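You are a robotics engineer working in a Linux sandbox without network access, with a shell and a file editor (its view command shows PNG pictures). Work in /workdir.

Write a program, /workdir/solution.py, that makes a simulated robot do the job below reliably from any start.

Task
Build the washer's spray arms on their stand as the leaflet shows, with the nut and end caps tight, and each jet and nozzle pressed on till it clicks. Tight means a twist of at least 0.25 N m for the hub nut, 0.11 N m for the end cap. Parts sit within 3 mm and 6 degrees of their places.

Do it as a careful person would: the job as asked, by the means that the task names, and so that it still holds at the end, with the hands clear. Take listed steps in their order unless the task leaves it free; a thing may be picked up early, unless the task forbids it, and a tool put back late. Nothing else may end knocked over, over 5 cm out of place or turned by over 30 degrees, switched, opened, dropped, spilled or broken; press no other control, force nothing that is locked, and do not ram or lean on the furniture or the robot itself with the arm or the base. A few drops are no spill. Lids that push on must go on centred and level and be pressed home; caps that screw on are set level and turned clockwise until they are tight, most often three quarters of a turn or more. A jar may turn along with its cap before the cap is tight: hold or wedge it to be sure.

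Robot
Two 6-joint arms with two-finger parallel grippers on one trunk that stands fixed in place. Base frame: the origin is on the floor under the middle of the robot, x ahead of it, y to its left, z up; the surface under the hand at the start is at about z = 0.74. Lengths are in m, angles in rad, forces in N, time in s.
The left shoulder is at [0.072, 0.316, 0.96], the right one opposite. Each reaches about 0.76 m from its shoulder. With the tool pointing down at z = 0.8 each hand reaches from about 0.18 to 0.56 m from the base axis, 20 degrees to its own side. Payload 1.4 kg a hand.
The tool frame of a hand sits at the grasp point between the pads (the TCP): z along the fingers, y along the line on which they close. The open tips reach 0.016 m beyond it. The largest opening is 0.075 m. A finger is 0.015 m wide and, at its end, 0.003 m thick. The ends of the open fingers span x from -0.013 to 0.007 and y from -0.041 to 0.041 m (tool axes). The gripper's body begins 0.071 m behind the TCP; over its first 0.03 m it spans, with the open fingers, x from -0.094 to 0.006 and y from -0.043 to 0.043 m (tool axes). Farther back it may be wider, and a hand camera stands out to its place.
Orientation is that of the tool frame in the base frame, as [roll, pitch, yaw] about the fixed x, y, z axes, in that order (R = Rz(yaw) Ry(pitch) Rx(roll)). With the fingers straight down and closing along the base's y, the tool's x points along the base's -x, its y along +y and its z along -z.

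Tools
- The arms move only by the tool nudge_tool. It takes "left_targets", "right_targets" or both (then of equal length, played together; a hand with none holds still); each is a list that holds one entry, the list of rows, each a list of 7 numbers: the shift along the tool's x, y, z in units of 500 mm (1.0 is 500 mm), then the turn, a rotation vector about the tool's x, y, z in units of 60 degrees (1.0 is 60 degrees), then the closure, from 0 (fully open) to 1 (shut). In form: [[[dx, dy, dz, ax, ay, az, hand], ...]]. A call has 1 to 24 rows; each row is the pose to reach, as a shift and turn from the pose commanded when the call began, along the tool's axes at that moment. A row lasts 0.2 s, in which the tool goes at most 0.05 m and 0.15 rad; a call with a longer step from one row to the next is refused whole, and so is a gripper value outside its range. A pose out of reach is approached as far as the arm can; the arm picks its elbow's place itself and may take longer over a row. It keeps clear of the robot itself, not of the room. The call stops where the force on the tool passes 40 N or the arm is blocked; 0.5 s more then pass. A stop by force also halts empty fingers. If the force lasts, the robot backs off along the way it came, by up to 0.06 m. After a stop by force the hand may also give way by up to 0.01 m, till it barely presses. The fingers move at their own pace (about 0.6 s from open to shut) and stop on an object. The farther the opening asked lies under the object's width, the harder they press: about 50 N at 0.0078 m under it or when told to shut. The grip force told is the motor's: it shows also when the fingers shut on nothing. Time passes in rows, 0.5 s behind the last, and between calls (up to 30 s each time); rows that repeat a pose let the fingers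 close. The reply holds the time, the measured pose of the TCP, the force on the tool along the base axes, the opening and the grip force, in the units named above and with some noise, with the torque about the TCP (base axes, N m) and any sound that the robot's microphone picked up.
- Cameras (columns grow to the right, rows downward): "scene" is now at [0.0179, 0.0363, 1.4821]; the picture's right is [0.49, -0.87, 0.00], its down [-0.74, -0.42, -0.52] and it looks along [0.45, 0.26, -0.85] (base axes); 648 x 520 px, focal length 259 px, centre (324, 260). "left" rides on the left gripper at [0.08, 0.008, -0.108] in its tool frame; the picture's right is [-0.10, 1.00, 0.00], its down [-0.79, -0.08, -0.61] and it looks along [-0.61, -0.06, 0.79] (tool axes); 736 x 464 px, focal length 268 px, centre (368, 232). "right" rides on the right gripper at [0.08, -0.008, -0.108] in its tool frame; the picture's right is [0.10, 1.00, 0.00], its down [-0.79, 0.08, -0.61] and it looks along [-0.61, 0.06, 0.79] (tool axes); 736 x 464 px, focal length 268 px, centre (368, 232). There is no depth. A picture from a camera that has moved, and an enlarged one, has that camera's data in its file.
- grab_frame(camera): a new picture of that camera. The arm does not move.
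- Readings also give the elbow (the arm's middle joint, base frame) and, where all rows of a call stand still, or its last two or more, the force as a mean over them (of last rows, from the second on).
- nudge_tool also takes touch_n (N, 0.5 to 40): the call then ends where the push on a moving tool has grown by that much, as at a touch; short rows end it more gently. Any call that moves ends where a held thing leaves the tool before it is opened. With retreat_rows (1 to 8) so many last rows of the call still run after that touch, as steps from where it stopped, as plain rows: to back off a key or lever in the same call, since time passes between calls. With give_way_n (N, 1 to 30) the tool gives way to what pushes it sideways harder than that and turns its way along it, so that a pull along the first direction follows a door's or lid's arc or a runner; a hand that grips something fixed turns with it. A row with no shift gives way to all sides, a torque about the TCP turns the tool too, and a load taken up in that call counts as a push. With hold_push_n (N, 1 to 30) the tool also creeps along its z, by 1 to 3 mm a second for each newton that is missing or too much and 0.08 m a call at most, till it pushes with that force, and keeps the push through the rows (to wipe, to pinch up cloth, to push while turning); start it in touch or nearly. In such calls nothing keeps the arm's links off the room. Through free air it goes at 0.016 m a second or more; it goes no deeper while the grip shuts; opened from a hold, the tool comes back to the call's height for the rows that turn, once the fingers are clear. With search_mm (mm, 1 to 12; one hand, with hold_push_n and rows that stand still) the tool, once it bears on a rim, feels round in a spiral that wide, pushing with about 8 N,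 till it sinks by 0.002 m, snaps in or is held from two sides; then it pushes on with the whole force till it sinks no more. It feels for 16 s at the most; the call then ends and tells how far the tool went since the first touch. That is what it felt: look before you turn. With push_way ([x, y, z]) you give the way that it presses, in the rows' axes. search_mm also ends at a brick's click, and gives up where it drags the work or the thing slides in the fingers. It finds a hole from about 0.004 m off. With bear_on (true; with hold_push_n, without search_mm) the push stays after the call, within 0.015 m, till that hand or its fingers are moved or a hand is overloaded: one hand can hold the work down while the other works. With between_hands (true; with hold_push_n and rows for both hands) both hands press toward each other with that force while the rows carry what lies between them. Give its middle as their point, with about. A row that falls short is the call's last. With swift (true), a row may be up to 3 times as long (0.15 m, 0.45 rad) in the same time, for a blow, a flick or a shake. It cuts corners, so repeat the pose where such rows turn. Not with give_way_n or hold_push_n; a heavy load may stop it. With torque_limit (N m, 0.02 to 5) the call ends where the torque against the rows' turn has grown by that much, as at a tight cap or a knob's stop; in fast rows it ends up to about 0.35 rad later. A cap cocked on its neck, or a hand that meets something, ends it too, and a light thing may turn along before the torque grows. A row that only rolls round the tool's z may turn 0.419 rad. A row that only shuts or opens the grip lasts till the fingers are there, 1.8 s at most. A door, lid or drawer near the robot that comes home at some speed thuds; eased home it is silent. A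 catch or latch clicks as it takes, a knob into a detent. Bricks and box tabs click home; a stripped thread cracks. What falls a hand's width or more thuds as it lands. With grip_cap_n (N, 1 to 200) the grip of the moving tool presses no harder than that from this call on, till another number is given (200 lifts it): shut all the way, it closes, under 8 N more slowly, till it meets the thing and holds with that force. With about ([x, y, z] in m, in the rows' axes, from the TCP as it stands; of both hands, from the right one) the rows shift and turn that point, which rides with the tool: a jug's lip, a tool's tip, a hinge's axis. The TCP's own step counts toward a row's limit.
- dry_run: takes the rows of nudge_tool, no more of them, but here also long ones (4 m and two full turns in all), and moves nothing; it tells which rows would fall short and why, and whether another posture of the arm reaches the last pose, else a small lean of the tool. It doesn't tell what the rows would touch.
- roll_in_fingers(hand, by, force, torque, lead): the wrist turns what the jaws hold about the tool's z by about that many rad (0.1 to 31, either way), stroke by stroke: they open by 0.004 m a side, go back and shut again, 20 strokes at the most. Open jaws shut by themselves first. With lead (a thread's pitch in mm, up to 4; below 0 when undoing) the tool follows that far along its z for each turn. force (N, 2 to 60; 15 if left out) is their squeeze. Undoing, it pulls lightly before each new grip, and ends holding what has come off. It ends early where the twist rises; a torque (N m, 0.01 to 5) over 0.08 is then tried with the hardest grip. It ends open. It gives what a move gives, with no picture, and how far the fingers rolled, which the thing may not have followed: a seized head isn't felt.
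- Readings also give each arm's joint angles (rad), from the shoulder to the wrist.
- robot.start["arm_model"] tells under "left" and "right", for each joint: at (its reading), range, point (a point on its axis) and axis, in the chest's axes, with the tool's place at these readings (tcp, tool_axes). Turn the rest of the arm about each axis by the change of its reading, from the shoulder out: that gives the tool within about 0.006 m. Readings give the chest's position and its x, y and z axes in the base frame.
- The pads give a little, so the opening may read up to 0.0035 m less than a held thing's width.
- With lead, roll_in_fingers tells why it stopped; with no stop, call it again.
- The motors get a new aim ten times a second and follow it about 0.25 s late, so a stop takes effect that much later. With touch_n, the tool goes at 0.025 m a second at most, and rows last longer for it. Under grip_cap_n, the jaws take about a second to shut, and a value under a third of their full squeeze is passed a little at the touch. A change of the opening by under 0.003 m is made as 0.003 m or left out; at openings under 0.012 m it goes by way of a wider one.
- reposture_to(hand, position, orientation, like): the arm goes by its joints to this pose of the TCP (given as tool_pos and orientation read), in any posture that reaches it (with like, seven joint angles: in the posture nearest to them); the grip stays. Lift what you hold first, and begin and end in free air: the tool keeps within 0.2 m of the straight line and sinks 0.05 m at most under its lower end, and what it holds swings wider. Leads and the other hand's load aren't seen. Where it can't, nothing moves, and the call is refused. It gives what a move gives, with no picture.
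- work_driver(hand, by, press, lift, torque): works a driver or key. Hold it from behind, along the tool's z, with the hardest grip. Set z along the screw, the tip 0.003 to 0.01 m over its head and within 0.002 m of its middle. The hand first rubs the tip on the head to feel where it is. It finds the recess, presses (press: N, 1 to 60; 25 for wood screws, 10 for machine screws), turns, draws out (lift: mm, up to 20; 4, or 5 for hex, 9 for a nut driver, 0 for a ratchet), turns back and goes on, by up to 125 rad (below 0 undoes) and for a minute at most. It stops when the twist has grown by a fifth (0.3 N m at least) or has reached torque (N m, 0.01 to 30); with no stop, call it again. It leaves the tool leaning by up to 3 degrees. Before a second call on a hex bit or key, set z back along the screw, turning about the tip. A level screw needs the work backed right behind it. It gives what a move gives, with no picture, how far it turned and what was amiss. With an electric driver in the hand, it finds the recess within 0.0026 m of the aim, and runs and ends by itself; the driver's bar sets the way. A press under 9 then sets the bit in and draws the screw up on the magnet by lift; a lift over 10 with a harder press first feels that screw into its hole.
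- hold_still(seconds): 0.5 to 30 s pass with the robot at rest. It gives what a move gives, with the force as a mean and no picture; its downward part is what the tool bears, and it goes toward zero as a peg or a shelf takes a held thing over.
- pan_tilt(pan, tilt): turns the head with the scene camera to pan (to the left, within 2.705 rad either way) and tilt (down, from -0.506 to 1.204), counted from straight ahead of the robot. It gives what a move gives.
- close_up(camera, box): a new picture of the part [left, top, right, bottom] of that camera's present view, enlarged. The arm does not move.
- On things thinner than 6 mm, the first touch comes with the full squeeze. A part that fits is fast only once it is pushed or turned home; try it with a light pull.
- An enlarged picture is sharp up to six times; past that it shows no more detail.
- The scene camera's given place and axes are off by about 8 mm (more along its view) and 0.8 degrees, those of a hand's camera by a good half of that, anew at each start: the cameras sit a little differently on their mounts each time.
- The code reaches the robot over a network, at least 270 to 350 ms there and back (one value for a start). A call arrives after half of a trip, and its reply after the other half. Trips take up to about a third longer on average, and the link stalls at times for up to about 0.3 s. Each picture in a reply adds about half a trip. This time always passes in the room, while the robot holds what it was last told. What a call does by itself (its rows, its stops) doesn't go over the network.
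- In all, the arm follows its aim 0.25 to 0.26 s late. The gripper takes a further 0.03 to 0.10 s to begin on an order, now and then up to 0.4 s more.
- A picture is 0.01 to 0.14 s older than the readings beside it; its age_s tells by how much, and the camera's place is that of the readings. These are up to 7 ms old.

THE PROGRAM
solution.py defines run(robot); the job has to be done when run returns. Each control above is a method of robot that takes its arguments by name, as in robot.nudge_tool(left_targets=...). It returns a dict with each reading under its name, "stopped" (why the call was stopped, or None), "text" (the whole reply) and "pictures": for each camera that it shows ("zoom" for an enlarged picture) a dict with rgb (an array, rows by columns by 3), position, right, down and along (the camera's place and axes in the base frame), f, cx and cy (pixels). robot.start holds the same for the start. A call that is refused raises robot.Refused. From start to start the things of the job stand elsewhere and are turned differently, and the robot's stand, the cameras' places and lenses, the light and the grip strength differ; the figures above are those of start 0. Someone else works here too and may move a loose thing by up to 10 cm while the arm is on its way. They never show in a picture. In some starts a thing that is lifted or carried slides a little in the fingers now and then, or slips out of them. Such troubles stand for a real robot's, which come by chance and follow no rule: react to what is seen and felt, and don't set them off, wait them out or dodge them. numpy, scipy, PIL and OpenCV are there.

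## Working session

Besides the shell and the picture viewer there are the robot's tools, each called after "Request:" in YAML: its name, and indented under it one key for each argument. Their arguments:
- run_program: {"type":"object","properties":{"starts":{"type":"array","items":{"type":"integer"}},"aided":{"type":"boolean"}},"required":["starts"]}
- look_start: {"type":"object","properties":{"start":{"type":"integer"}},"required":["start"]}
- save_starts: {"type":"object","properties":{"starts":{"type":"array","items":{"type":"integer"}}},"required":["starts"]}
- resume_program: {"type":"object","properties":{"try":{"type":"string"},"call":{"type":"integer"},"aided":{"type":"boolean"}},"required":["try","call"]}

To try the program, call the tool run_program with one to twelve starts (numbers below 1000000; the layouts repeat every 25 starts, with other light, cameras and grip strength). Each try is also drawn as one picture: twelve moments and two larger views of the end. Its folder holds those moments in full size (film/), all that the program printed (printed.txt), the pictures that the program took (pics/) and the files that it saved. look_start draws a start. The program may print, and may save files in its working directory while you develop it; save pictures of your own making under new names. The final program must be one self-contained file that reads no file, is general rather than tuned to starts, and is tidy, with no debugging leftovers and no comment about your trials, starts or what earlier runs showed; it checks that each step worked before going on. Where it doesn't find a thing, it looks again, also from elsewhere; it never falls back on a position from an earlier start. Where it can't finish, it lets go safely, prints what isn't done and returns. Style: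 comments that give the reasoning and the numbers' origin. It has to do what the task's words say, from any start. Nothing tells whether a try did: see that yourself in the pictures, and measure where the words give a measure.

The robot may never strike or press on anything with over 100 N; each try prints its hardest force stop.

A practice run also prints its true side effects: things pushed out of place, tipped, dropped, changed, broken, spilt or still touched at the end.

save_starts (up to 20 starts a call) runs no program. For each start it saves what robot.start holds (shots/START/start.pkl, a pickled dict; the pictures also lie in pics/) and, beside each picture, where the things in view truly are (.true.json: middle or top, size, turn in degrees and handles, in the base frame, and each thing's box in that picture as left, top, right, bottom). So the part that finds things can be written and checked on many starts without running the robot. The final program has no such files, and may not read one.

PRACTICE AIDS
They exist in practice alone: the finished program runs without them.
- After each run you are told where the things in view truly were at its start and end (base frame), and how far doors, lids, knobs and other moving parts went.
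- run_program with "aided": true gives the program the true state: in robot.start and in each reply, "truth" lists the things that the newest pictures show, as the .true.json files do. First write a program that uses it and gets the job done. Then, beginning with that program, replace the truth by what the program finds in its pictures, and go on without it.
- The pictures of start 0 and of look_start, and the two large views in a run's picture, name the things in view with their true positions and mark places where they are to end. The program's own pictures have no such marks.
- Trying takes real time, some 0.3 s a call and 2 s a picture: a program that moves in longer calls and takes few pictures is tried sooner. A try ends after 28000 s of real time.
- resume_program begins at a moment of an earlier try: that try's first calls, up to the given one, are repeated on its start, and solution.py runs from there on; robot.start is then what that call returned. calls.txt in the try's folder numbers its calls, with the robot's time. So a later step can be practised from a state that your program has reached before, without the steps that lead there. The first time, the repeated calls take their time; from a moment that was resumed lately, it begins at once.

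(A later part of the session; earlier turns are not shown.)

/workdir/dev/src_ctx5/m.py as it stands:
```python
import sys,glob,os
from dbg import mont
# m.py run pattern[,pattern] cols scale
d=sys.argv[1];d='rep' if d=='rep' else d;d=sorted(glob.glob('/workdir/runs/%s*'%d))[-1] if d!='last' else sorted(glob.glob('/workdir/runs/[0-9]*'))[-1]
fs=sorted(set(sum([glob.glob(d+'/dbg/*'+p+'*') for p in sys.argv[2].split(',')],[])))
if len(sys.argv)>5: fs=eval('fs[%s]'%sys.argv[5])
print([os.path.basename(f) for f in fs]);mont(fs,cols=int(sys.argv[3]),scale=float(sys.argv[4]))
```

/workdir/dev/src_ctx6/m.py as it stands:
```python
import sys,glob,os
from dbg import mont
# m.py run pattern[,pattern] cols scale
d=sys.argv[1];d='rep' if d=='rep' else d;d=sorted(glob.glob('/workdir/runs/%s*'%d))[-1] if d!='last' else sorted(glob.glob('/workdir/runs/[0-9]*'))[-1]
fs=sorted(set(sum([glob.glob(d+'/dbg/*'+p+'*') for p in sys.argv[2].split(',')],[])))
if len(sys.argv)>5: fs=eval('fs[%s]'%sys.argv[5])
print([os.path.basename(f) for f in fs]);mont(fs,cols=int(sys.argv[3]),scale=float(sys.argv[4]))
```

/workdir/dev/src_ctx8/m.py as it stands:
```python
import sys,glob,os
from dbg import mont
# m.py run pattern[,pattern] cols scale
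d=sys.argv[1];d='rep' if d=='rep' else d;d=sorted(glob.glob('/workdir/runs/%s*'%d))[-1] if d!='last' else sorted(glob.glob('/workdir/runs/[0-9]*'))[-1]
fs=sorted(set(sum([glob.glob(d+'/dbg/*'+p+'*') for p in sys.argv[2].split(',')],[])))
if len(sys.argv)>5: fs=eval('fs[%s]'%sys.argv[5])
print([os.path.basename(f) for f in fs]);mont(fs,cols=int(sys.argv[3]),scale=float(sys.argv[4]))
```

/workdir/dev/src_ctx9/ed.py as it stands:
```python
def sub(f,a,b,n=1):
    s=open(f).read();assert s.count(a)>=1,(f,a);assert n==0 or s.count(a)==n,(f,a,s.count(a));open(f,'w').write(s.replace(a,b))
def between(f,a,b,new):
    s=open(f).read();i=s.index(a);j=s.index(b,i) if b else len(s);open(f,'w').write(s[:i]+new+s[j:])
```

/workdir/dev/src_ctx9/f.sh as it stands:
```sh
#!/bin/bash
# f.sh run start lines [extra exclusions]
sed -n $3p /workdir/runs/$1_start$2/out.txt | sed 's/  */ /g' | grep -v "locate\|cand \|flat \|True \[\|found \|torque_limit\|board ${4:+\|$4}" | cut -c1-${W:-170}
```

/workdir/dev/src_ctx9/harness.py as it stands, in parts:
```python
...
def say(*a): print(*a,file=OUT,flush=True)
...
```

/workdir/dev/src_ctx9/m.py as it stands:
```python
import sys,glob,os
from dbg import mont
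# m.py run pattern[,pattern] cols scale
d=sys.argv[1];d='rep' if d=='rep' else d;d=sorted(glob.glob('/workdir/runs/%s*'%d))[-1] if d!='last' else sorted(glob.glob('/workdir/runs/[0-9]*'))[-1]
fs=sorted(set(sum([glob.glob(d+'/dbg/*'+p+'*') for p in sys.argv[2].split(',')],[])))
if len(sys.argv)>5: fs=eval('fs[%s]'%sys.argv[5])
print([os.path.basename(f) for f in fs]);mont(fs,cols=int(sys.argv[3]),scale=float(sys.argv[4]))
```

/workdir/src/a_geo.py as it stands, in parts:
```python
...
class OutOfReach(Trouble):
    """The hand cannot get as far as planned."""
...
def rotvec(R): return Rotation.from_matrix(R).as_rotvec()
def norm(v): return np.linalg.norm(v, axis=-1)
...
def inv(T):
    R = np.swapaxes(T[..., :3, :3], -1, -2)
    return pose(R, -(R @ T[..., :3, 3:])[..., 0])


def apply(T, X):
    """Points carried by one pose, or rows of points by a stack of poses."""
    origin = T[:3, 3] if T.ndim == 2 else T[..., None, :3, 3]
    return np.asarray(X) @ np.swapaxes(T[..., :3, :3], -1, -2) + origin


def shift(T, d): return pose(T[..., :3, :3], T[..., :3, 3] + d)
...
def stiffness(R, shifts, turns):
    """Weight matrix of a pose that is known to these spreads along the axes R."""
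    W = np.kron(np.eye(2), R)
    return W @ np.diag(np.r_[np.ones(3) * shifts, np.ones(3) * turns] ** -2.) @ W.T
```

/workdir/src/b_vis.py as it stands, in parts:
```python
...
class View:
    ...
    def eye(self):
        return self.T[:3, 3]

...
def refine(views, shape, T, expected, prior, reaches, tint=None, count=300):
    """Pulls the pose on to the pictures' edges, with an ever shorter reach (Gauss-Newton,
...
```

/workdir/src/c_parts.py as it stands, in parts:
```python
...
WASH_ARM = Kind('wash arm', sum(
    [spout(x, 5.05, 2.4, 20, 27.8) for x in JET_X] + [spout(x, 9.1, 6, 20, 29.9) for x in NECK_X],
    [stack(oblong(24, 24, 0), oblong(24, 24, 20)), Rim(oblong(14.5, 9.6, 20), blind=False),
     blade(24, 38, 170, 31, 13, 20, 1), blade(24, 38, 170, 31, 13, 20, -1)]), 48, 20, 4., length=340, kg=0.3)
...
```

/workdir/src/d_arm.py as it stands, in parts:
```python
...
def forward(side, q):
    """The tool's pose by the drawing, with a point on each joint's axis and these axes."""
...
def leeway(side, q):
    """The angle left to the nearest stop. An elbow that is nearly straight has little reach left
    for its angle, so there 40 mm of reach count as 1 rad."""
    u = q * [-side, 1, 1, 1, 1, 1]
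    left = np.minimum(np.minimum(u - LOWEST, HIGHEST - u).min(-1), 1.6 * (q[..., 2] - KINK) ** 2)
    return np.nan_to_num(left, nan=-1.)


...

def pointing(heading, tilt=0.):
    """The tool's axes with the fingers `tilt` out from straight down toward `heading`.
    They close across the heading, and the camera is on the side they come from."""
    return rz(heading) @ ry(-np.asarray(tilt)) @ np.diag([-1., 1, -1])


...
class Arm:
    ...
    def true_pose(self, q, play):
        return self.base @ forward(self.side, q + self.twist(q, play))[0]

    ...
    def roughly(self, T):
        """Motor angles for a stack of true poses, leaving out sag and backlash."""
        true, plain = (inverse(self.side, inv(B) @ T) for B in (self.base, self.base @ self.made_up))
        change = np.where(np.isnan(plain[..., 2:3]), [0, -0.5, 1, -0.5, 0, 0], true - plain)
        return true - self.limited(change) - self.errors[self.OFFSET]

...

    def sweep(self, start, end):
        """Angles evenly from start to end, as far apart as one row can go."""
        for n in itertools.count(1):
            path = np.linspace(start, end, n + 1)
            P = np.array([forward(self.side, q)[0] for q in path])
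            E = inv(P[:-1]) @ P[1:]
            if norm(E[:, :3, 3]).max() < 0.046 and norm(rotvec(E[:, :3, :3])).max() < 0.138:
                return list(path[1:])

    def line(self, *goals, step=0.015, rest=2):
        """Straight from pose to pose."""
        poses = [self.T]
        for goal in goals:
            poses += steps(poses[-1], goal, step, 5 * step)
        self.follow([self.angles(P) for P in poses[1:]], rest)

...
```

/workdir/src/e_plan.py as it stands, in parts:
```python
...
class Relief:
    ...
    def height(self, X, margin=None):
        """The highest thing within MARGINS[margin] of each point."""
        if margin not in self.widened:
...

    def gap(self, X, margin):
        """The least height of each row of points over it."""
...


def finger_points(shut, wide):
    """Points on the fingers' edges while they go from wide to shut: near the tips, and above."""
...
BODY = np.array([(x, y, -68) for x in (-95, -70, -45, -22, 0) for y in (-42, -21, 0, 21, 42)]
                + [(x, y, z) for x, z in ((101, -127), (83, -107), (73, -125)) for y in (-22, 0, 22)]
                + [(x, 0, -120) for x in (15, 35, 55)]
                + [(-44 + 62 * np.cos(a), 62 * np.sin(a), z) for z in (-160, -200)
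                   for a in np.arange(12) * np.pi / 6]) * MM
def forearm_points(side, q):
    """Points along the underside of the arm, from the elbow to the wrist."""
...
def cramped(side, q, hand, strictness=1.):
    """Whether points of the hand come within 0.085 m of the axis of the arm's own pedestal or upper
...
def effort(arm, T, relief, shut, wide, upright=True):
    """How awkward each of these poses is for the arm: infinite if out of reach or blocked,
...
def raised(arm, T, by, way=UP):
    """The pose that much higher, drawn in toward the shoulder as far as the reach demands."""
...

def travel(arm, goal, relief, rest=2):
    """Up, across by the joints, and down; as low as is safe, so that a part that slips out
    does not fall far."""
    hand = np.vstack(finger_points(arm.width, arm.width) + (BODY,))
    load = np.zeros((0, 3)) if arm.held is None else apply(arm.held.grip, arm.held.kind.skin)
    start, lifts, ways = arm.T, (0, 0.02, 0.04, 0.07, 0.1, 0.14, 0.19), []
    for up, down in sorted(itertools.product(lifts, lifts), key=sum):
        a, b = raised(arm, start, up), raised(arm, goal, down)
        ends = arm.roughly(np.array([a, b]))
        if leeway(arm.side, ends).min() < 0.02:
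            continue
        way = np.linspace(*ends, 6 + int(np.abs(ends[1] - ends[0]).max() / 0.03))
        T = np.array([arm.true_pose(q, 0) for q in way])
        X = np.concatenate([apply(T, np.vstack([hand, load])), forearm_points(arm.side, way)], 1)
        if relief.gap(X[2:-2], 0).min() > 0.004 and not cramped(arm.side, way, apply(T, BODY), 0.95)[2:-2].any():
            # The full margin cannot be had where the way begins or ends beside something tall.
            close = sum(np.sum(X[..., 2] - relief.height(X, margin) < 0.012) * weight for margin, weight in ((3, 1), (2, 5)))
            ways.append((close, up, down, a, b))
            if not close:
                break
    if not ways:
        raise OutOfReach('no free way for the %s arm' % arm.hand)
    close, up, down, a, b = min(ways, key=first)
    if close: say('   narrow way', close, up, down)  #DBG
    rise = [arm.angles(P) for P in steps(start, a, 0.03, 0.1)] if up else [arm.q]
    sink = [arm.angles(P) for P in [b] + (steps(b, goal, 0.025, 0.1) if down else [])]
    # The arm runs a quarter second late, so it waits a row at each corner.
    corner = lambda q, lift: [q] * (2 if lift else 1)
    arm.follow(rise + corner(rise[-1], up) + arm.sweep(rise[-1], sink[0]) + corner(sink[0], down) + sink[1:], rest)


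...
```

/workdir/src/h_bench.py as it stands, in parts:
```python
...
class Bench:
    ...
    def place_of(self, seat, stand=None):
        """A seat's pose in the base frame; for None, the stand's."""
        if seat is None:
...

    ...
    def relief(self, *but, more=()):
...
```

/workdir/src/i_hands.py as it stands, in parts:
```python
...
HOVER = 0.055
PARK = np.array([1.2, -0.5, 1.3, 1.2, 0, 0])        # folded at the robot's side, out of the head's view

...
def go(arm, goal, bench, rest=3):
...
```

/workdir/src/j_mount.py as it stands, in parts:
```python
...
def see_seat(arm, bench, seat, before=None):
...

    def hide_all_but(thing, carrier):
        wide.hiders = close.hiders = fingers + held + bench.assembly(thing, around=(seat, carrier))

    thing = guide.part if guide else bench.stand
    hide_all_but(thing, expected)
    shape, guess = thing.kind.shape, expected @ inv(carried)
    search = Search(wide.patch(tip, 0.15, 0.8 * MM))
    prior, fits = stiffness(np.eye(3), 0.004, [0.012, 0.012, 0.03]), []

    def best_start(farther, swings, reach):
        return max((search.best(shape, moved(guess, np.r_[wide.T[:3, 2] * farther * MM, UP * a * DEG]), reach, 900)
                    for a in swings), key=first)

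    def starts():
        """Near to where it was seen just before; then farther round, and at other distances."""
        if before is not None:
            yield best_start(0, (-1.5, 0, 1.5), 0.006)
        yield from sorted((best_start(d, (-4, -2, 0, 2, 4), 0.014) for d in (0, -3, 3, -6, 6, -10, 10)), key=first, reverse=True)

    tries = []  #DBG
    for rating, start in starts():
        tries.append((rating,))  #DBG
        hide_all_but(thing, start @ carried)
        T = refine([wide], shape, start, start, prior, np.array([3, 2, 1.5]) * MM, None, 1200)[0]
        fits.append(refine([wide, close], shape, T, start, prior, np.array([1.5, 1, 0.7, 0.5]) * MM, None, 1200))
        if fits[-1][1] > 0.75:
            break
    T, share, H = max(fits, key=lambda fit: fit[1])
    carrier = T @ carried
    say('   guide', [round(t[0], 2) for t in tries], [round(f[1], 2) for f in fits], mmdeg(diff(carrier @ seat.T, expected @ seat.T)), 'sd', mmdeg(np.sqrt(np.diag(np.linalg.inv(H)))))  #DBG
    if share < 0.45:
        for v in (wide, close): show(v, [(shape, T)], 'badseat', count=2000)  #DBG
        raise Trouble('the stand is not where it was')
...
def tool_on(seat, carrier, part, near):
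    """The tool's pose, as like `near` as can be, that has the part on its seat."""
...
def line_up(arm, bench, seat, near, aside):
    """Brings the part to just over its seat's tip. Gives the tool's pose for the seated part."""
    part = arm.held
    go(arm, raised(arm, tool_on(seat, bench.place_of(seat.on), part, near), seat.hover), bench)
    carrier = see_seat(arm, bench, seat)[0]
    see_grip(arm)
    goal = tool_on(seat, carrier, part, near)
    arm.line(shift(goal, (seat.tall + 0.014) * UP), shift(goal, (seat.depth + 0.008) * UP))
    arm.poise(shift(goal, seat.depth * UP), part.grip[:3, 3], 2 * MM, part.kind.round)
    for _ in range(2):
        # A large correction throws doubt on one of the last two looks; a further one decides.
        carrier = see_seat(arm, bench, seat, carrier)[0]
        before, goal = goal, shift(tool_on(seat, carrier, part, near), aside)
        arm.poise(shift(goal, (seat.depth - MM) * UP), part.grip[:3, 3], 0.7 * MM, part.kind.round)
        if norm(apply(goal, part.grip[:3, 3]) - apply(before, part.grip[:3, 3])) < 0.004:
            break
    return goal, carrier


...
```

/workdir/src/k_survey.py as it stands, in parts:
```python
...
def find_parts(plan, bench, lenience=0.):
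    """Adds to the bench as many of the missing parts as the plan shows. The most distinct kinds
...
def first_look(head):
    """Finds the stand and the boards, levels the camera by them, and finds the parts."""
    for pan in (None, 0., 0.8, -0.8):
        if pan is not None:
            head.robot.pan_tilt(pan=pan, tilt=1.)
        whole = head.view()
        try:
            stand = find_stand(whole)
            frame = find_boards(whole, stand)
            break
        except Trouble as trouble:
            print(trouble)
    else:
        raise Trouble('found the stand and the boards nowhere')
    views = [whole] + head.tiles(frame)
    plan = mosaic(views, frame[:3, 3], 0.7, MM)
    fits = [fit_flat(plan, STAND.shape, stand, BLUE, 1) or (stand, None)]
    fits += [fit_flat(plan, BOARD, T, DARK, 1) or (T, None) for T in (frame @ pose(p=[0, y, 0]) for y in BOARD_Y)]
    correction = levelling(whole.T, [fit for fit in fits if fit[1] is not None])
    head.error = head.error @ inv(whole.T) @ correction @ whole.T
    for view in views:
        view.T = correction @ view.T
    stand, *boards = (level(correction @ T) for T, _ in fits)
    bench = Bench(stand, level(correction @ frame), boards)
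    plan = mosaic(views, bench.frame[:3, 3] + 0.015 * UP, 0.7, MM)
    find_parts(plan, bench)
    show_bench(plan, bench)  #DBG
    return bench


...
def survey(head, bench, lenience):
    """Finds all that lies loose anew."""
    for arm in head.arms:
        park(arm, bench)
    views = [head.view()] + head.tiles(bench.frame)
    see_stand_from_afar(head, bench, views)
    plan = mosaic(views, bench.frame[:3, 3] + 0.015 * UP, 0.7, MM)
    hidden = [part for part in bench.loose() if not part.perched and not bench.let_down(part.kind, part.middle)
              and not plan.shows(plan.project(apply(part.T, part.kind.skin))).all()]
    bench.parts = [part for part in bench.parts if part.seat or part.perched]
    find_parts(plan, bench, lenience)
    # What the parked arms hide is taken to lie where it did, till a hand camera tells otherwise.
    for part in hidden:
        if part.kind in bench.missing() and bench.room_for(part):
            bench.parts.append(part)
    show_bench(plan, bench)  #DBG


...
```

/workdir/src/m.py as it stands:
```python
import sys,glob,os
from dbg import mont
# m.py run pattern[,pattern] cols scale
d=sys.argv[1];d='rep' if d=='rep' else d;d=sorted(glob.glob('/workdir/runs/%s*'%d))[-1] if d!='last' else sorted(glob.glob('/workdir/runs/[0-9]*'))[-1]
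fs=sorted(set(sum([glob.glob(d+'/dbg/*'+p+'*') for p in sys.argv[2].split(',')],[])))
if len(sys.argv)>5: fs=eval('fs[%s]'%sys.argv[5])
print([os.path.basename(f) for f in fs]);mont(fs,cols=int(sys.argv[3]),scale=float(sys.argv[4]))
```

```bash
cd /workdir/src; cat > /tmp/e.py <<'EOF'
from ed import *
sub('i_hands.py',"PARK = np.array([1.2, -0.5, 1.3, 1.2, 0, 0])        # folded at the robot's side, out of the head's view",
 "PARK = np.array([0, -0.7, 1.3, 0.9, 0, 0])      # folded over the shoulder, where it hides least from the head")
sub('k_survey.py',"    find_parts(plan, bench, lenience)\n","    # Doubtful finds come last, lest a part be taken for a missing one that looks much like it.\n    for allowed in sorted({0, lenience}):\n        find_parts(plan, bench, allowed)\n")
sub('k_survey.py',"            find_parts(plan, bench)\n            show_bench","            find_parts(plan, bench, -0.06)      # from so near, a real part rates higher\n            show_bench")
between('d_arm.py',"    def sweep(","    def line(",'''    def sweep(self, start, end, bulge):
        """The angles of `swing`, as far apart as one row can go."""
        for n in itertools.count(2):
            path = swing(start, end, bulge, n)
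            P = np.array([forward(self.side, q)[0] for q in path])
            E = inv(P[:-1]) @ P[1:]
            if norm(E[:, :3, 3]).max() < 0.046 and norm(rotvec(E[:, :3, :3])).max() < 0.138:
                return list(path[1:])

''')
sub('d_arm.py','''def pointing(''','''def swing(start, end, bulge, count):
    """Angles evenly from start to end; half way, the arm is stretched out by the angle `bulge`."""
    return np.linspace(start, end, count) + np.outer(np.sin(np.linspace(0, np.pi, count)), [0, bulge, -bulge, 0, 0, 0])


def pointing(''')
between('e_plan.py',"def travel(","    rise = [",'''def travel(arm, goal, relief, rest=2):
    """Up, across by the joints, and down; as low as is safe, so that a part that slips out
    does not fall far. Close to the shoulder, the hand may have to swing wide."""
    hand = np.vstack(finger_points(arm.width, arm.width) + (BODY,))
    load = np.zeros((0, 3)) if arm.held is None else apply(arm.held.grip, arm.held.kind.skin)
    start, lifts, ways = arm.T, (0, 0.02, 0.04, 0.07, 0.1, 0.14, 0.19), []
    for bulge, (up, down) in itertools.product((0, 0.3, 0.6), sorted(itertools.product(lifts, lifts), key=sum)):
        a, b = raised(arm, start, up), raised(arm, goal, down)
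        ends = arm.roughly(np.array([a, b]))
        if leeway(arm.side, ends).min() < 0.02 or ways and bulge > ways[0][-1]:
            continue
        way = swing(*ends, bulge, 6 + int(np.abs(ends[1] - ends[0]).max() / 0.03))
        T = np.array([arm.true_pose(q, 0) for q in way])
        X = np.concatenate([apply(T, np.vstack([hand, load])), forearm_points(arm.side, way)], 1)
        free = leeway(arm.side, way).min() >= 0.02 and not cramped(arm.side, way, apply(T, BODY), 0.95)[2:-2].any()
        if free and relief.gap(X[2:-2], 0).min() > 0.004:
            # The full margin cannot be had where the way begins or ends beside something tall.
            close = sum(np.sum(X[..., 2] - relief.height(X, margin) < 0.012) * weight for margin, weight in ((3, 1), (2, 5)))
            ways.append((close, up, down, a, b, bulge))
            if not close:
                break
    if not ways:
        raise OutOfReach('no free way for the %s arm' % arm.hand)
    close, up, down, a, b, bulge = min(ways, key=first)
    if close or bulge: say('   narrow way', close, up, down, bulge)  #DBG
''')
sub('e_plan.py',"arm.sweep(rise[-1], sink[0])","arm.sweep(rise[-1], sink[0], bulge)")
EOF
PYTHONPATH=. python /tmp/e.py; ./f.sh 033 13 '222,300'; ./f.sh 033 5 '196,203'
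```

```text
 lowered [-0.1 3.1 0.8] [-2.0, 5.9, 4.6] 0.0511
 guide [0.76] [0.9] [ 1.2 0.1 0.3 -0.2 -0.2 0. ] sd [0.1 0.2 0.1 0.1 0. 0.1]
 mounted bearing ring 0.88 0.74 [ 0.2 -1.2 -0.1 0.1 0.5 -0.1] [ 0.66 0.84 0.88 0.88 0.86 0.78 0.52 0.29 0.19 0.18 0.18 0.17 0.12 0.05 -0.01 -0.11 -0.12]
=== checkpoint bearing ring call 128 t 285
---- seat 1 wash arm
 inspect wash arm 0.74 [-1.5 -2.6 -0.7] [-0.0047 -0.0037 1. ] ground 0.7565
 plan wash arm 5.8 right tilts [30, 30] roomy 1 1 to None
 hover wash arm 0.61 [ 6. -0.4 -1.9 -0.2 -0.1 -0.2]
 settle [ 2.9 3.6 0. 0.5 -0.4 0.2] [ 0. 0. -1.46 0. -0.34 0. ]
 settle [-7.9 -4.7 0. -1.1 0.8 0.1] [ 0. 0. 3.41 0. -0.33 0. ]
 settle [ 3.5 1.1 0. -0.1 -0.8 -0.1] [ 0. 0. -1.21 0. 0.4 0. ]
 settle [-1.7 -1.7 0. -0.6 -0.1 -0.1] [ 0. 0. 0.77 0. 0. -0.31]
 settled [ 0.9 0.7 0. -0.1 -0.4 -0.4] high 3.3
 dip 3.3 -> [-0.8 -0.3 2.2] [0.5, 0.5, 3.4]
 dip 2.2 -> [-5.1 -3. -4.7] [-8.2, -6.1, 1.5]
 shut 0.0476 54.8 [-3.5 -2.2 -4.9 -0.4 0.9 0.4]
 grip wash arm 0.67 0.84 change [ 2.3 -0.9 -1.4 -0.2 0.8 -0.4] middle [-3.8 -0.9 9.7] width 0.0476
 guide [0.57] [1.0] [ 4.1 -9.3 -3.8 0. -0.2 0.2] sd [1.4 2.6 2.4 0.6 0.6 0.2]
 grip wash arm 0.7 0.82 change [-1.4 0.4 -0.1 0.2 -0.6 -0.1] middle [-5.1 -0.4 9.5] width 0.0476
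 settle [ 3. 2.3 0. 0.4 -1.7 0.2] [ 0. 0. -0.74 0. -0.27 0. ]
 settled [ 0.2 -0.7 0. -0.1 -1.7 0.1] high 7.9
 guide [0.61] [1.0] [-0.2 -1.4 0.6 -0.1 0. -0.2] sd [1.5 2.7 2.3 0.5 0.6 0.3]
 settle [ 0.3 -2.3 0. -0.2 -1.7 -0.1] [0. 0. 0. 0. 0.72 0. ]
 settle [-0.2 -2. 0. -0.2 -1.6 -0.2] [ 0. 0. 0. 0. 0.52 -0.56]
 settle [-0.9 1.1 0. 1. -1.5 -0.5] [ 0. 0. 0. 0. -0.41 0. ]
 settled [-0.3 -0.9 0. 0.3 -1.7 -0.7] high 8.6
 dip 17.6 -> [ 1.9 1.7 12.8] [-7.2, -1.3, 7.2]
 dip 12.8 -> [ 1.7 1.9 12.6] [-8.2, -2.2, 15.4]
 entered [ 1.7 1.9 54.6] [-8.2, -2.2, 15.4] 0.0476
 NOT ON 0
 guide [0.56] [1.0] [ 2. -2.7 -8.4 0.2 -0.2 0.3] sd [1.5 2.5 2.5 0.6 0.6 0.2]
 grip wash arm 0.66 0.88 change [ 0.2 -0.1 -0.3 0.1 0.2 -0.1] middle [-4.9 -0.5 9.3] width 0.0476
 settle [ 5.5 0. 0. 0.5 -2.3 -0.2] [ 0. 0. -1.05 0. 0.72 0.41]
 settle [ 1.3 -2.2 0. 0.3 -2. -0.1] [0. 0. 0. 0. 0.83 0.68]
 settle [ 0.9 -1.8 0. 0.3 -1.7 0.6] [0. 0. 0. 0. 0.6 0. ]
 settle [ 0.9 -1.7 0. 0.3 -1.7 0.6] [0. 0. 0. 0. 0.56 0. ]
 settled [ 0.8 -1.6 0. 0.3 -1.7 0.6] high 13.0
 guide [0.62] [1.0] [-0.1 -1. 1.3 -0.1 -0.1 -0.1] sd [1.5 2.7 2.3 0.5 0.6 0.3]
 dip 6.9 -> [2.9 3.9 2.2] [-4.4, -3.0, -0.5]
 settle [-0. -2.6 0. 0.3 -1.8 0.5] [ 0. 0. 0. 0. 0.68 -0.76]
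 settle [ 0.1 -2. 0. 0.5 -1.9 0. ] [ 0. 0. 0. 0. 0.57 -0.34]
 settle [ 0.1 -1.7 0. 0.6 -1.9 -0.1] [0. 0. 0. 0. 0.52 0. ]
 settle [ 0.1 -1.8 0. 0.7 -2. -0.2] [0. 0. 0. 0. 0.53 0. ]
 settled [ 0.1 -1.6 0. 0.7 -2. -0.2] high 8.3
 dip 17.3 -> [ 2.5 2.7 16.5] [-8.9, -1.9, 10.9]
 dip 16.5 -> [ 2.7 1.6 16.5] [-8.7, -1.5, 19.7]
 entered [ 2.7 1.6 58.5] [-8.7, -1.5, 19.7] 0.0476
 NOT ON 1
 guide [0.55] [1.0] [ 0.3 -0.7 -10.5 0.3 -0.3 0.1] sd [1.5 2.5 2.5 0.6 0.6 0.2]
 grip wash arm 0.68 0.9 change [-0.1 -0. 0. 0.1 -0. -0.1] middle [-5. -0.5 9.3] width 0.0476
 settle [ 4.8 2.6 0. 1. -2.3 -0.2] [ 0. 0. -1. 0. 0. 0.82]
 settle [ 3.4 -0.1 0. 0.2 -2.3 0.1] [ 0. 0. -0.69 0. 0.47 0. ]
 settle [ 2.1 -1.4 0. 0.1 -2.7 0. ] [0. 0. 0. 0. 0.79 1.58]
 settle [ 2.5 -2.2 0. -0.3 -2.5 1.1] [0. 0. 0. 0. 0.97 1.19]
 settled [ 2.7 -1.7 0. -0.4 -2.2 2.3] high 15.0
 guide [0.62] [1.0] [ 0.8 -0.9 2.2 -0. -0.1 -0.3] sd [1.5 2.7 2.3 0.5 0.6 0.3]
 dip 7.7 -> [-1.3 3.1 2.8] [-4.1, -1.9, 1.7]
 settle [ 4.5 -1.7 0. -0.4 -2.2 2.1] [ 0. 0. -1.11 0. 0.87 -2.14]
 settle [ 4.5 -1.1 0. 0.3 -2.8 0.3] [ 0. 0. -0.84 0. 0.86 0. ]
 settle [ 3.7 -1.4 0. 0.5 -3.2 0.2] [ 0. 0. -0.66 0. 0.85 0. ]
 settle [ 3.6 -2. 0. 0.8 -3.8 0.1] [ 0. 0. -0.57 0. 1.04 0.29]
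 settled [ 3.6 -2. 0. 1.3 -4.3 0.1] high 18.5
 dip 12.5 -> [-1.8 2.8 2.7] [-2.2, -0.9, 1.6]
 settle [ 4.9 -1.4 0. 1.4 -4.6 0.2] [ 0. 0. -0.84 0. 1.05 0.48]
 settle [ 4.1 -1.5 0. 1.5 -4.5 0.3] [ 0. 0. -0.7 0. 0.96 0.3 ]
 settle [ 3.1 -1.7 0. 1.6 -4.6 0.3] [0. 0. 0. 0. 1. 2.33]
 settle [ 3.2 -1.4 0. 1.2 -4. 2.4] [ 0. 0. -0.84 0. 0.66 -1.95]
 settled [ 3.6 -1.4 0. 2.1 -4.8 0.7] high 13.1
 dip 22.1 -> [-0.8 2.4 17.7] [-7.9, -2.2, 9.2]
 dip 17.7 -> [-1. 2.4 17.5] [-8.1, -0.4, 19.5]
 entered [-1. 2.4 59.5] [-8.1, -0.4, 19.5] 0.0476
 NOT ON 2
SETBACK the wash arm does not go on [('fill', 2408), ('mount', 1906)]
=== checkpoint setback call 210 t 414
 truth [('arm stand', [0.371, -0.203, 0.802], 0), ('bearing ring', [0.371, -0.202, 0.784], 0), ('wash arm', [0.374, -0.213, 0.857], 1), ('arm spacer', [0.709, -0.524, 0.7
 dragged [-1.2 1.2 1.2 0.8 0.3 -1.4] [20.7, -5.1, -4.1] 0.0185
 dragged [-4. 3. 1. 1.1 0.8 -1.6] [20.7, -4.1, -2.7] 0.0185
 dragged [-3.2 4.9 2.1 1. 0.8 -0.2] [21.5, -3.3, -0.6] 0.0185
 dragged [-3.2 4.7 1.9 1.1 0.7 0.1] [19.4, -2.8, -0.3] 0.0185
 [94 nudge_tool 238s] {} ["left hand out of reach, approached as far as the arm can: row 1 (row 1: the arm can't take that pose from this posture; short by 0.0 m and 0.05
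 stand [23.6 4.4 0.3 0. 0. -8.7] 0.92
 stand [-1.5 0.3 0.4 0. 0.3 -0.1] 0.93
 settled [-0.6 1. 0. 0.1 0.3 -0. ] high -2.3
```

```bash
cd /workdir/src; ls /workdir/runs/033_start13/dbg | sed -n '14,45p' | tr '\n' ' '; python m.py 033_start13 _seat_ 2 0.9 '6:10'
```

```text
0128_024_mounted_bearing_ring_0.88.jpg 0130_026_inspect_wash_arm_0.74.jpg 0137_028_hover_wash_arm_0.61.jpg 0147_030_grip_wash_arm_0.67.jpg 0150_032_seat_1.00.jpg 0150_034_seat_1.00.jpg 0151_036_grip_wash_arm_0.70.jpg 0155_038_seat_1.00.jpg 0155_040_seat_1.00.jpg 0162_042_noton.jpg 0166_043_seat_1.00.jpg 0166_045_seat_1.00.jpg 0167_047_grip_wash_arm_0.66.jpg 0174_049_seat_1.00.jpg 0174_051_seat_1.00.jpg 0183_053_noton.jpg 0187_054_seat_1.00.jpg 0187_056_seat_1.00.jpg 0188_058_grip_wash_arm_0.68.jpg 0195_060_seat_1.00.jpg 0195_062_seat_1.00.jpg 0209_064_noton.jpg 0227_065_bench.jpg 0230_066_inspect_wash_arm_0.67.jpg 0236_068_hover_wash_arm_0.70.jpg 0243_070_grip_wash_arm_0.65.jpg 0247_072_seat_1.00.jpg 0247_074_seat_1.00.jpg 0248_076_grip_wash_arm_0.61.jpg 0252_078_seat_0.95.jpg 0252_080_seat_0.95.jpg 0260_082_seat_0.92.jpg ['0150_032_seat_1.00.jpg', '0150_034_seat_1.00.jpg', '0155_038_seat_1.00.jpg', '0155_040_seat_1.00.jpg']
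```

View /workdir/pics/a.png

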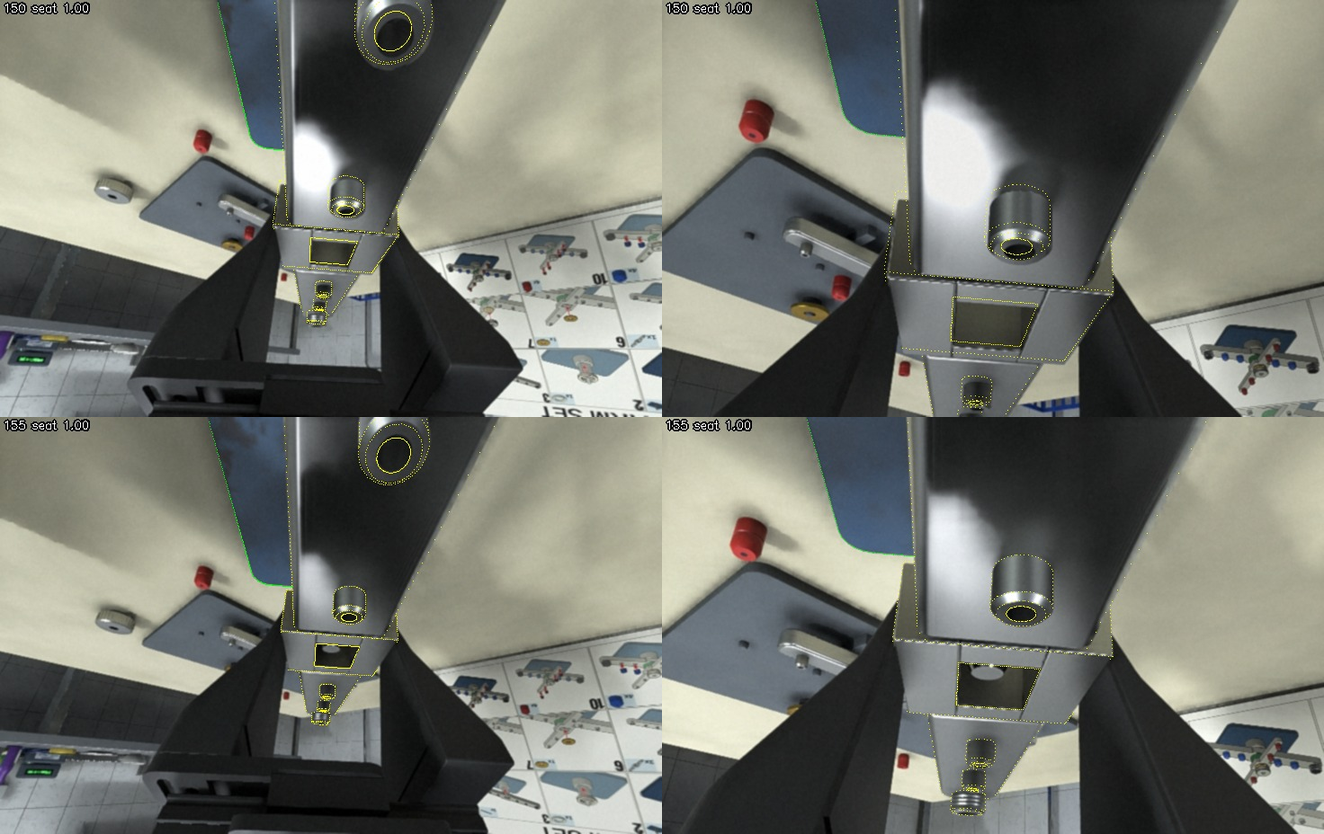

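```bash
cd /workdir/runs; for d in 029_* 030_* 031_* 033_*; do echo "== $d"; awk '/---- seat/{s=$3} (s==1||s==3) && /guide|plan|NOT ON|entered/ {print s, $0}' $d/out.txt | sed 's/  */ /g; s/roomy.*to/to/; s/\] \[[-0-9., ]*\] 0.0[0-9]*$/]/' | awk '/plan/{if($0~/to None/)printf "\n%s tilt %s%s:",$1,$8,$9; next} /guide/{n=split($0,a,"sd"); split(a[2],b," "); m=split(a[1],c,"["); split(c[m],e," "); printf " (%s %s %s|sd %s %s %s)",e[1],e[2],e[3],b[1],b[2],b[3]; next} /NOT/{printf " NOTON"; next} {printf " E%s%s%s",$3,$4,$5}'; echo; done | cut -c1-330 | grep -v '^$'
```

```text
== 029_start1
1 tilt [10,10]: (0.7 0.6 -0.7|sd [0.1 0.3 0.1) (0. -0.5 0.7|sd [0.2 1. 0.1) E[-0.50.942.5] (-0.6 -0.9 -0.2|sd [0.1 0.2 0.1)
3 tilt [15,15]: (3.4 0.1 0.4|sd [0.1 0.1 0.1) (-3.8 1.5 -1.3|sd [0.1 0.1 0.1) E[0.1-0.4 (-0.1 1.2 0.6|sd [0.1 0.1 0.1)
== 029_start13
1 tilt [30,30]: (5.6 0.4 4.1|sd [2.7 1.6 2.4)
1 tilt [25,25]:
1 tilt [0,0]: (1.9 1.6 -0.|sd [0.5 0.5 0.2) (0.4 -1.3 -0.|sd [0.3 0.4 0.1) E[-0.7-0.541.1] (-1.3 -0.4 -0.4|sd [0.1 0.1 0.2)
3 tilt [10,10]: (-0.1 -1.1 -0.3|sd [0.1 0.1 0.1) (-0.4 0.7 0.1|sd [0.1 0.1 0.1) E[-1.2-0.32.8] (-0.8 -0.4 -0.6|sd [0.1 0.1 0.1)
== 029_start3
1 tilt [11,10]: (0.3 -1.3 0.8|sd [0. 0.7 0.2) (-0.7 0.9 -1.1|sd [0.1 0.8 0.2) E[-0.40.342.7] (-0.6 0.1 0.4|sd [0. 0.2 0.1)
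3 tilt [15,15]: (3.7 -2.6 0.8|sd [0.1 0.1 0.1) (-2.9 0.7 1.4|sd [0.1 0.1 0.1) E[0.92.17.5] (-2. -0.6 -1.9|sd [0.1 0.1 0.1)
== 029_start6
== 030_start0
1 tilt [10,10]: (1.2 -1. 0.8|sd [0.1 0.7 0.2) (-0.3 0.3 -0.7|sd [0.1 0.9 0.2) E[-0.80.142.8] (-0.4 -0.2 -0.1|sd [0. 0.2 0.1)
3 tilt [15,15]: (-1. -0.3 -0.2|sd [0.1 0. 0.1) (-0.7 0.5 0.2|sd [0.1 0. 0.1) E[0.-0.8 (-0.1 0.5 -0.1|sd [0.1 0.1 0.1)
== 030_start13
1 tilt [35,35]: (8. 0.1 -0.6|sd [2.7 1.5 2.4) (-6. 2. 0.7|sd [0.3 0.2 0.1) E[-1.12.140.5] (-1.2 -1.6 1.3|sd [0.2 0.2 0.1)
3 tilt [15,15]: (0.3 -0.7 -0.3|sd [0.1 0.1 0.1) (-0.4 0.6 0.1|sd [0.1 0.1 0.1) E[-0.3-0.53.6] (-0.6 -0.1 -0.2|sd [0.1 0.1 0.1)
== 030_start6
== 030_start8
1 tilt [35,35]:
1 tilt [20,20]: (1.7 0.9 -0.1|sd [0.2 0.3 0.2) (1.5 1.4 1.2|sd [0.2 0.3 0.1) E[-2.-0.941.1] (-0.6 -0.4 -0.4|sd [0.1 0.2 0.1)
3 tilt [10,10]: (-0.6 -0.3 -0.3|sd [0.1 0.1 0.1) (-0.1 0.9 0.5|sd [0.1 0.1 0.1) E[-1.6-0.73.4] (-0.8 1. 0.|sd [0.1 0.1 0.1)
== 031_start14
1 tilt [10,10]: (0.9 0.6 -0.3|sd [0.5 0.4 0.1) (-0.3 0.4 0.3|sd [0.6 0.5 0.1) E[-1.0.943. (0.1 -0.5 0.4|sd [0.1 0.1 0.1)
3 tilt [15,15]: (-1.2 -0.8 -0.5|sd [0.1 0.1 0.1) (1.1 0.7 0.4|sd [0.1 0.1 0.1) E[-0.40.33. (-0.1 0.5 -0.1|sd [0.1 0.1 0.1)
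== 031_start2
1 tilt [10,10]: (0.2 -0.1 -0.4|sd [0.2 0.6 0.1) (0.1 -0.5 0.7|sd [0.1 0.5 0.1) E[-0.80.942.7] (-0.9 -0.3 0.2|sd [0.1 0.2 0.1)
3 tilt [16,15]: (3. -3.1 0.3|sd [0.1 0.1 0.1) (-3.4 0.8 -0.2|sd [0.1 0.1 0.1) E[-0.8-1.4.5] (-0.3 0.4 -0.3|sd [0.1 0.1 0.1)
== 031_start4
1 tilt [5,5]: (-2.7 -7. 8.8|sd [0.6 0.7 0.2) (1. -0.9 1.8|sd [2.8 2.9 0.2) E[-3.31.242.5] NOTON (-1.4 0.5 7.9|sd [0.5 0.6 0.2) (0.5 -0.4 0.7|sd [1.4 1.5 0.2) E[-3.1.43.4] NOTON (-2.1 -0.1 9.8|sd [0.5 0.6 0.2) (1.5 -1.5 0.8|sd [2.8 2.9 0.2) E[-2.61.541.4] NOTON (0.4 0.6 -0.1|sd [0.1 0.1 0.1)
1 tilt [25,25]: (3.4 4.4 -6.2|sd [1.4 2.5 2.7) (-1.4 0.1 -0.6|sd [1.3 2.3 2.) E[3.20.4 NOTON (1.7 2.9 -8.1|sd [1.4 2.4 2.7) (0.3 0.7 1.1|sd [1.2 1.7 0.7) E[2.5-1. NOTON (0.8 1.8 -10.2|sd [1.4 2.5 2.7) (0.8 0.4 2.1|sd [1.6 2.8 2.3) E[3.0.1 NOTON
== 031_start6
== 033_start13
1 tilt [30,30]: (4.1 -9.3 -3.8|sd [1.4 2.6 2.4) (-0.2 -1.4 0.6|sd [1.5 2.7 2.3) E[1.71.9 NOTON (2. -2.7 -8.4|sd [1.5 2.5 2.5) (-0.1 -1. 1.3|sd [1.5 2.7 2.3) E[2.71.6 NOTON (0.3 -0.7 -10.5|sd [1.5 2.5 2.5) (0.8 -0.9 2.2|sd [1.5 2.7 2.3) E[-1.2.459.5] NOTON
1 tilt [15,15]: (2.7 -1.1 0.4|sd [0.5 0.6 0.2) (0.1 -0.4 -0.3|sd [0.4 0.6 0.1) E[-2.2-0.43.2] (-1. 0.3 -0.6|sd [0.1 0.1 0.1)
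3 tilt [10,10]: (1.3 -0.2 0.2|sd [0.1 0.1 0.1) (-1.3 0.6 -0.4|sd [0.1 0.1 0.1) E[-2.8-1.93.7] (0. -0.1 -0.2|sd [0.1 0.1 0.1)
== 033_start4
1 tilt [5,5]: (1.5 1.5 -0.3|sd [0.5 0.5 0.1) (-0.2 -1.2 1.2|sd [0.9 0.8 0.1) E[-0.90.541.3] (-1.5 -0.4 -0.9|sd [0.1 0.1 0.1)
3 tilt [10,10]: (-0.5 -1.4 -0.6|sd [0.1 0.1 0.1) (0.7 1.3 0.9|sd [0.1 0.1 0.1) E[-1.71.33.6] (-0.7 1.6 -1.2|sd [0.1 0.1 0.1)
== 033_start5
1 tilt [10,10]: (0.6 0.7 0.3|sd [0.6 0.3 0.1) (-0.1 -0.1 0.5|sd [0.9 0.4 0.1) E[-1.60.640.6] (0. -0.5 -0.4|sd [0.2 0.1 0.1)
3 tilt [43,15]: (1.9 0.4 0.2|sd [0.1 0.1 0.1) (-1.5 0.1 0.2|sd [0.1 0.1 0.1) E[-0.9-0.3.4] (-0.2 1.7 -0.4|sd [0.1 0.1 0.1)
== 033_start6
```

```bash
cd /workdir/src; cat > /tmp/e.py <<'EOF'
from ed import *
sub('j_mount.py','''    go(arm, raised(arm, tool_on(seat, bench.place_of(seat.on), part, near), seat.hover), bench)
''','''    over = raised(arm, tool_on(seat, bench.place_of(seat.on), part, near), seat.hover)
    if part.kind is WASH_ARM:
        # It hides the stand that is under it, so the first look is taken from beside the post.
        sides = shift(over, np.outer([-0.06, 0.06, 0], over[:3, 1]))
        over = sides[np.argmin(np.minimum(effort(arm, sides, bench.relief(), arm.width, arm.width) + [0, 0, 5], [99, 99, 9]))]
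    go(arm, over, bench)
''')
sub('j_mount.py',"    prior, fits = stiffness(np.eye(3), 0.004, [0.012, 0.012, 0.03]), []","    prior, fits = stiffness(np.eye(3), 0.004 if before is None else 0.0025, [0.012, 0.012, 0.03]), []")
sub('j_mount.py',"T = refine([wide], shape, start, start, prior,","T = refine([wide], shape, start, guess, prior,")
sub('j_mount.py',"refine([wide, close], shape, T, start, prior,","refine([wide, close], shape, T, guess, prior,")
EOF
PYTHONPATH=. python /tmp/e.py; sed -n '/^def refine/,/^class\|^def [^r]/p' b_vis.py; ./f.sh 033 13 '925,985' "settle \|dip"; ./f.sh 033 4 '778,850' "settle \|dip"
```

```text
def refine(views, shape, T, expected, prior, reaches, tint=None, count=300):
    """Pulls the pose on to the pictures' edges, with an ever shorter reach (Gauss-Newton,
    with outliers weighed down). Gives the pose, the share of edge points met, and the
    pose's weight matrix."""
    H, share = prior, 0.
    for reach in reaches:
        found = []
        for view in views:
            X, uv, normal, sort = visible_edges(shape, T, view, count)
            if len(X) >= 8:
                pixels = max(2., reach * view.f / norm(apply(T, X.mean(0)) - view.eye))
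                at, slope = nearest_edges(view, uv, normal, sort, pixels, tint)
                found.append((view, X, at, normal, np.clip(slope - 0.5, 0, 1), pixels))
        for tolerance in (0.6, 0.4, 0.25, 0.18) if found else ():
            H, pull, met = prior.copy(), -prior @ diff(T, expected), []
            for view, X, at, normal, trust, pixels in found:
                W = apply(T, X)
                miss = np.sum((at - view.project(W)) * normal, 1)
                c = apply(inv(view.T), W)
                g = np.c_[normal, -np.sum(normal * c[:, :2], 1) / c[:, 2]] * view.f / c[:, 2:]
                g = g @ view.T[:3, :3].T
                J = np.c_[g, np.cross(W - T[:3, 3], g)]
                scale = max(0.5, pixels * tolerance)
                # Neighbouring points err alike, so a picture counts as 40 points at most.
                w = trust / (1 + (miss / scale) ** 2) ** 2 / scale ** 2 * min(1, 40 / len(miss))
                H += J.T @ (J * w[:, None])
                pull += J.T @ (miss * w)
                met.append((np.abs(miss) < max(1., 0.3 * pixels)) & (trust > 0.3))
            T, share = moved(T, np.linalg.solve(H, pull)), np.concatenate(met).mean()
    return T, share, H

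 [929 nudge_tool 1874s] {} ['heard: snap']
 bear 21 [ 322.3 -246.6 840.1] [1.8, 1.2, 21.6] 0.0137
=== checkpoint nozzle call 932 t 1878
---- seat 15 nozzle
 inspect nozzle 0.83 [ 2.3 3.1 -2.4] [ 0.0151 -0.001 -0.9999] ground 0.7375
 blocker None
 rake -0.7 right [-44.2 23.4 0. ] tilt 62 [ 0.5791 0.8153 -0. ]
 hover nozzle 0.88 [-3. -4.3 -0.8 1.1 0.6 -0.1]
 settled [ 0.3 -0.4 0. 0.3 0. -0.1] high 9.0
 raked [-43.3 25. -5.3 -0.2 -0.1 -0. ]
 inspect nozzle 0.47 [-23. 10.9 -0.5] [ 0.8762 -0.4817 -0.0152] ground 0.7401
SETBACK the nozzle is not where it was [('fill', 2407), ('fetch', 2345), ('inspect', 1543)]
=== checkpoint setback call 942 t 1904
 truth [('arm stand', [0.371, -0.203, 0.802], 0), ('bearing ring', [0.371, -0.202, 0.784], 0), ('wash arm', [0.371, -0.203, 0.804], 0), ('arm spacer', [0.372, -0.203, 0.8
 inspect nozzle 0.78 [ 1.9 -3. -1.5] [ 0.0193 -0.009 -0.9998] ground 0.7384
 blocker None
 rake 0.1 right [-48. -14.1 0. ] tilt 62 [ 0.0969 0.9953 -0. ]
 hover nozzle 0.79 [-1.3 2. -1.3 0.5 1. -0.2]
 settled [ 0.2 -0.6 0. 0.5 0.3 -0. ] high 8.7
 raked [-45.6 -12.9 -5.4 -0.4 -0.2 0.1]
 inspect nozzle 0.59 [-19.1 -2.9 3.9] [ 0.8353 -0.5494 -0.0212] ground 0.744
SETBACK the nozzle is not where it was [('fill', 2407), ('fetch', 2345), ('inspect', 1543)]
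=== checkpoint setback call 965 t 1948
 truth [('arm stand', [0.371, -0.203, 0.802], 0), ('bearing ring', [0.371, -0.202, 0.784], 0), ('wash arm', [0.371, -0.203, 0.804], 0), ('arm spacer', [0.372, -0.203, 0.8
 inspect nozzle 0.84 [-0.2 -3. -1.3] [ 0.0137 -0.0084 -0.9999] ground 0.7386
 plan nozzle 14.0 right tilts [50, 35] roomy 0 1 to (array([ 0.2736, -0.5864, 0.7475]), array([0.7071, 0.7071, 0. ]))
 hover nozzle 0.82 [-0.5 3.3 -0.7 -0.6 -0.4 -0. ]
 settled [ 0.9 -0.2 0. -0.8 1. 0. ] high 10.0
 [833 nudge_tool 1782s] {} ['heard: snap']
 bear 17 [332.4 179.1 836.7] [-0.2, -0.8, 20.8] 0.0135
=== checkpoint nozzle call 836 t 1789
---- seat 15 nozzle
 inspect nozzle 0.76 [ 4.4 7.8 -6.5] [ 0.3175 -0.9463 -0.061 ] ground 0.7338
 hover nozzle 0.52 [-5.7 -3. -1.6 1.8 0.7 -0.4]
SETBACK the nozzle has been moved [('fill', 2407), ('fetch', 2349), ('get_at', 2326), ('snatch', 1680), ('pick', 1600), ('approach', 1587)]
=== checkpoint setback call 841 t 1800
 truth [('arm stand', [0.368, 0.127, 0.802], 0), ('bearing ring', [0.368, 0.128, 0.784], 0), ('wash arm', [0.368, 0.128, 0.804], 0), ('arm spacer', [0.368, 0.126, 0.818],
 inspect nozzle 0.74 [ 7.2 -2.2 -6.2] [ 0.2924 -0.9549 -0.0522] ground 0.7376
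 blocker None
 rake 0.5 right [-45. 21.7 0. ] tilt 54 [ 0.195 -0.9808 -0. ]
 hover nozzle 0.47 [-3.1 4.8 -1. 1.4 0.4 -0.4]
SETBACK the nozzle has been moved [('fill', 2407), ('fetch', 2349), ('get_at', 2333), ('rake', 1707), ('approach', 1587)]
=== checkpoint setback call 858 t 1835
 truth [('arm stand', [0.368, 0.127, 0.802], 0), ('bearing ring', [0.368, 0.128, 0.784], 0), ('wash arm', [0.368, 0.128, 0.804], 0), ('arm spacer', [0.368, 0.126, 0.818],
 inspect nozzle 0.79 [ 1.3 -0.3 -2.7] [-0.2546 0.9666 0.0308] ground 0.737
 blocker None
 rake -0.7 right [-49.9 2.7 0. ] tilt 54 [ 0.2013 -0.9795 -0. ]
 hover nozzle 0.69 [-2.7 1.5 -2.5 0.3 0.3 -1.4]
 settled [-0.2 0.3 0. -0.3 0.3 -0.3] high 12.1
 raked [-51.2 -0.8 -13.5 0. 0.8 -0.3]
 inspect nozzle 0.61 [11. -8.7 13.2] [-0.4047 0.045 -0.9133] ground 0.7478
SETBACK the nozzle is not where it was [('fill', 2407), ('fetch', 2345), ('inspect', 1543)]
=== checkpoint setback call 882 t 1885
 truth [('arm stand', [0.368, 0.127, 0.802], 0), ('bearing ring', [0.368, 0.128, 0.784], 0), ('wash arm', [0.368, 0.128, 0.804], 0), ('arm spacer', [0.368, 0.126, 0.818],
 inspect nozzle 0.85 [ 2. -0.3 -3.3] [-0.2686 0.9614 0.0604] ground 0.7368
 hover nozzle 0.69 [-6.5 4.4 -1.3 0.7 0.4 -2.2]
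 settled [-0.6 0.4 0. -0.7 -0.2 0.5] high 4.4
 shut 0.0169 55.0 [ 1.2 -0.2 1.2 0.7 -0. -0.6]
```

```bash
cd /workdir/src; python m.py 033_start4 084,085,087,088 3 0.6
```

```text
['0227_084_mounted_spacer_0.92.jpg', '0232_088_hover_rinse_arm_0.64.jpg', '0841_326_hover_nozzle_0.52.jpg', '0851_328_bench.jpg', '0855_329_inspect_nozzle_0.74.jpg', '0858_331_hover_nozzle_0.47.jpg', '0873_334_inspect_nozzle_0.79.jpg', '0876_336_hover_nozzle_0.69.jpg', '0882_338_inspect_nozzle_0.61.jpg']
```

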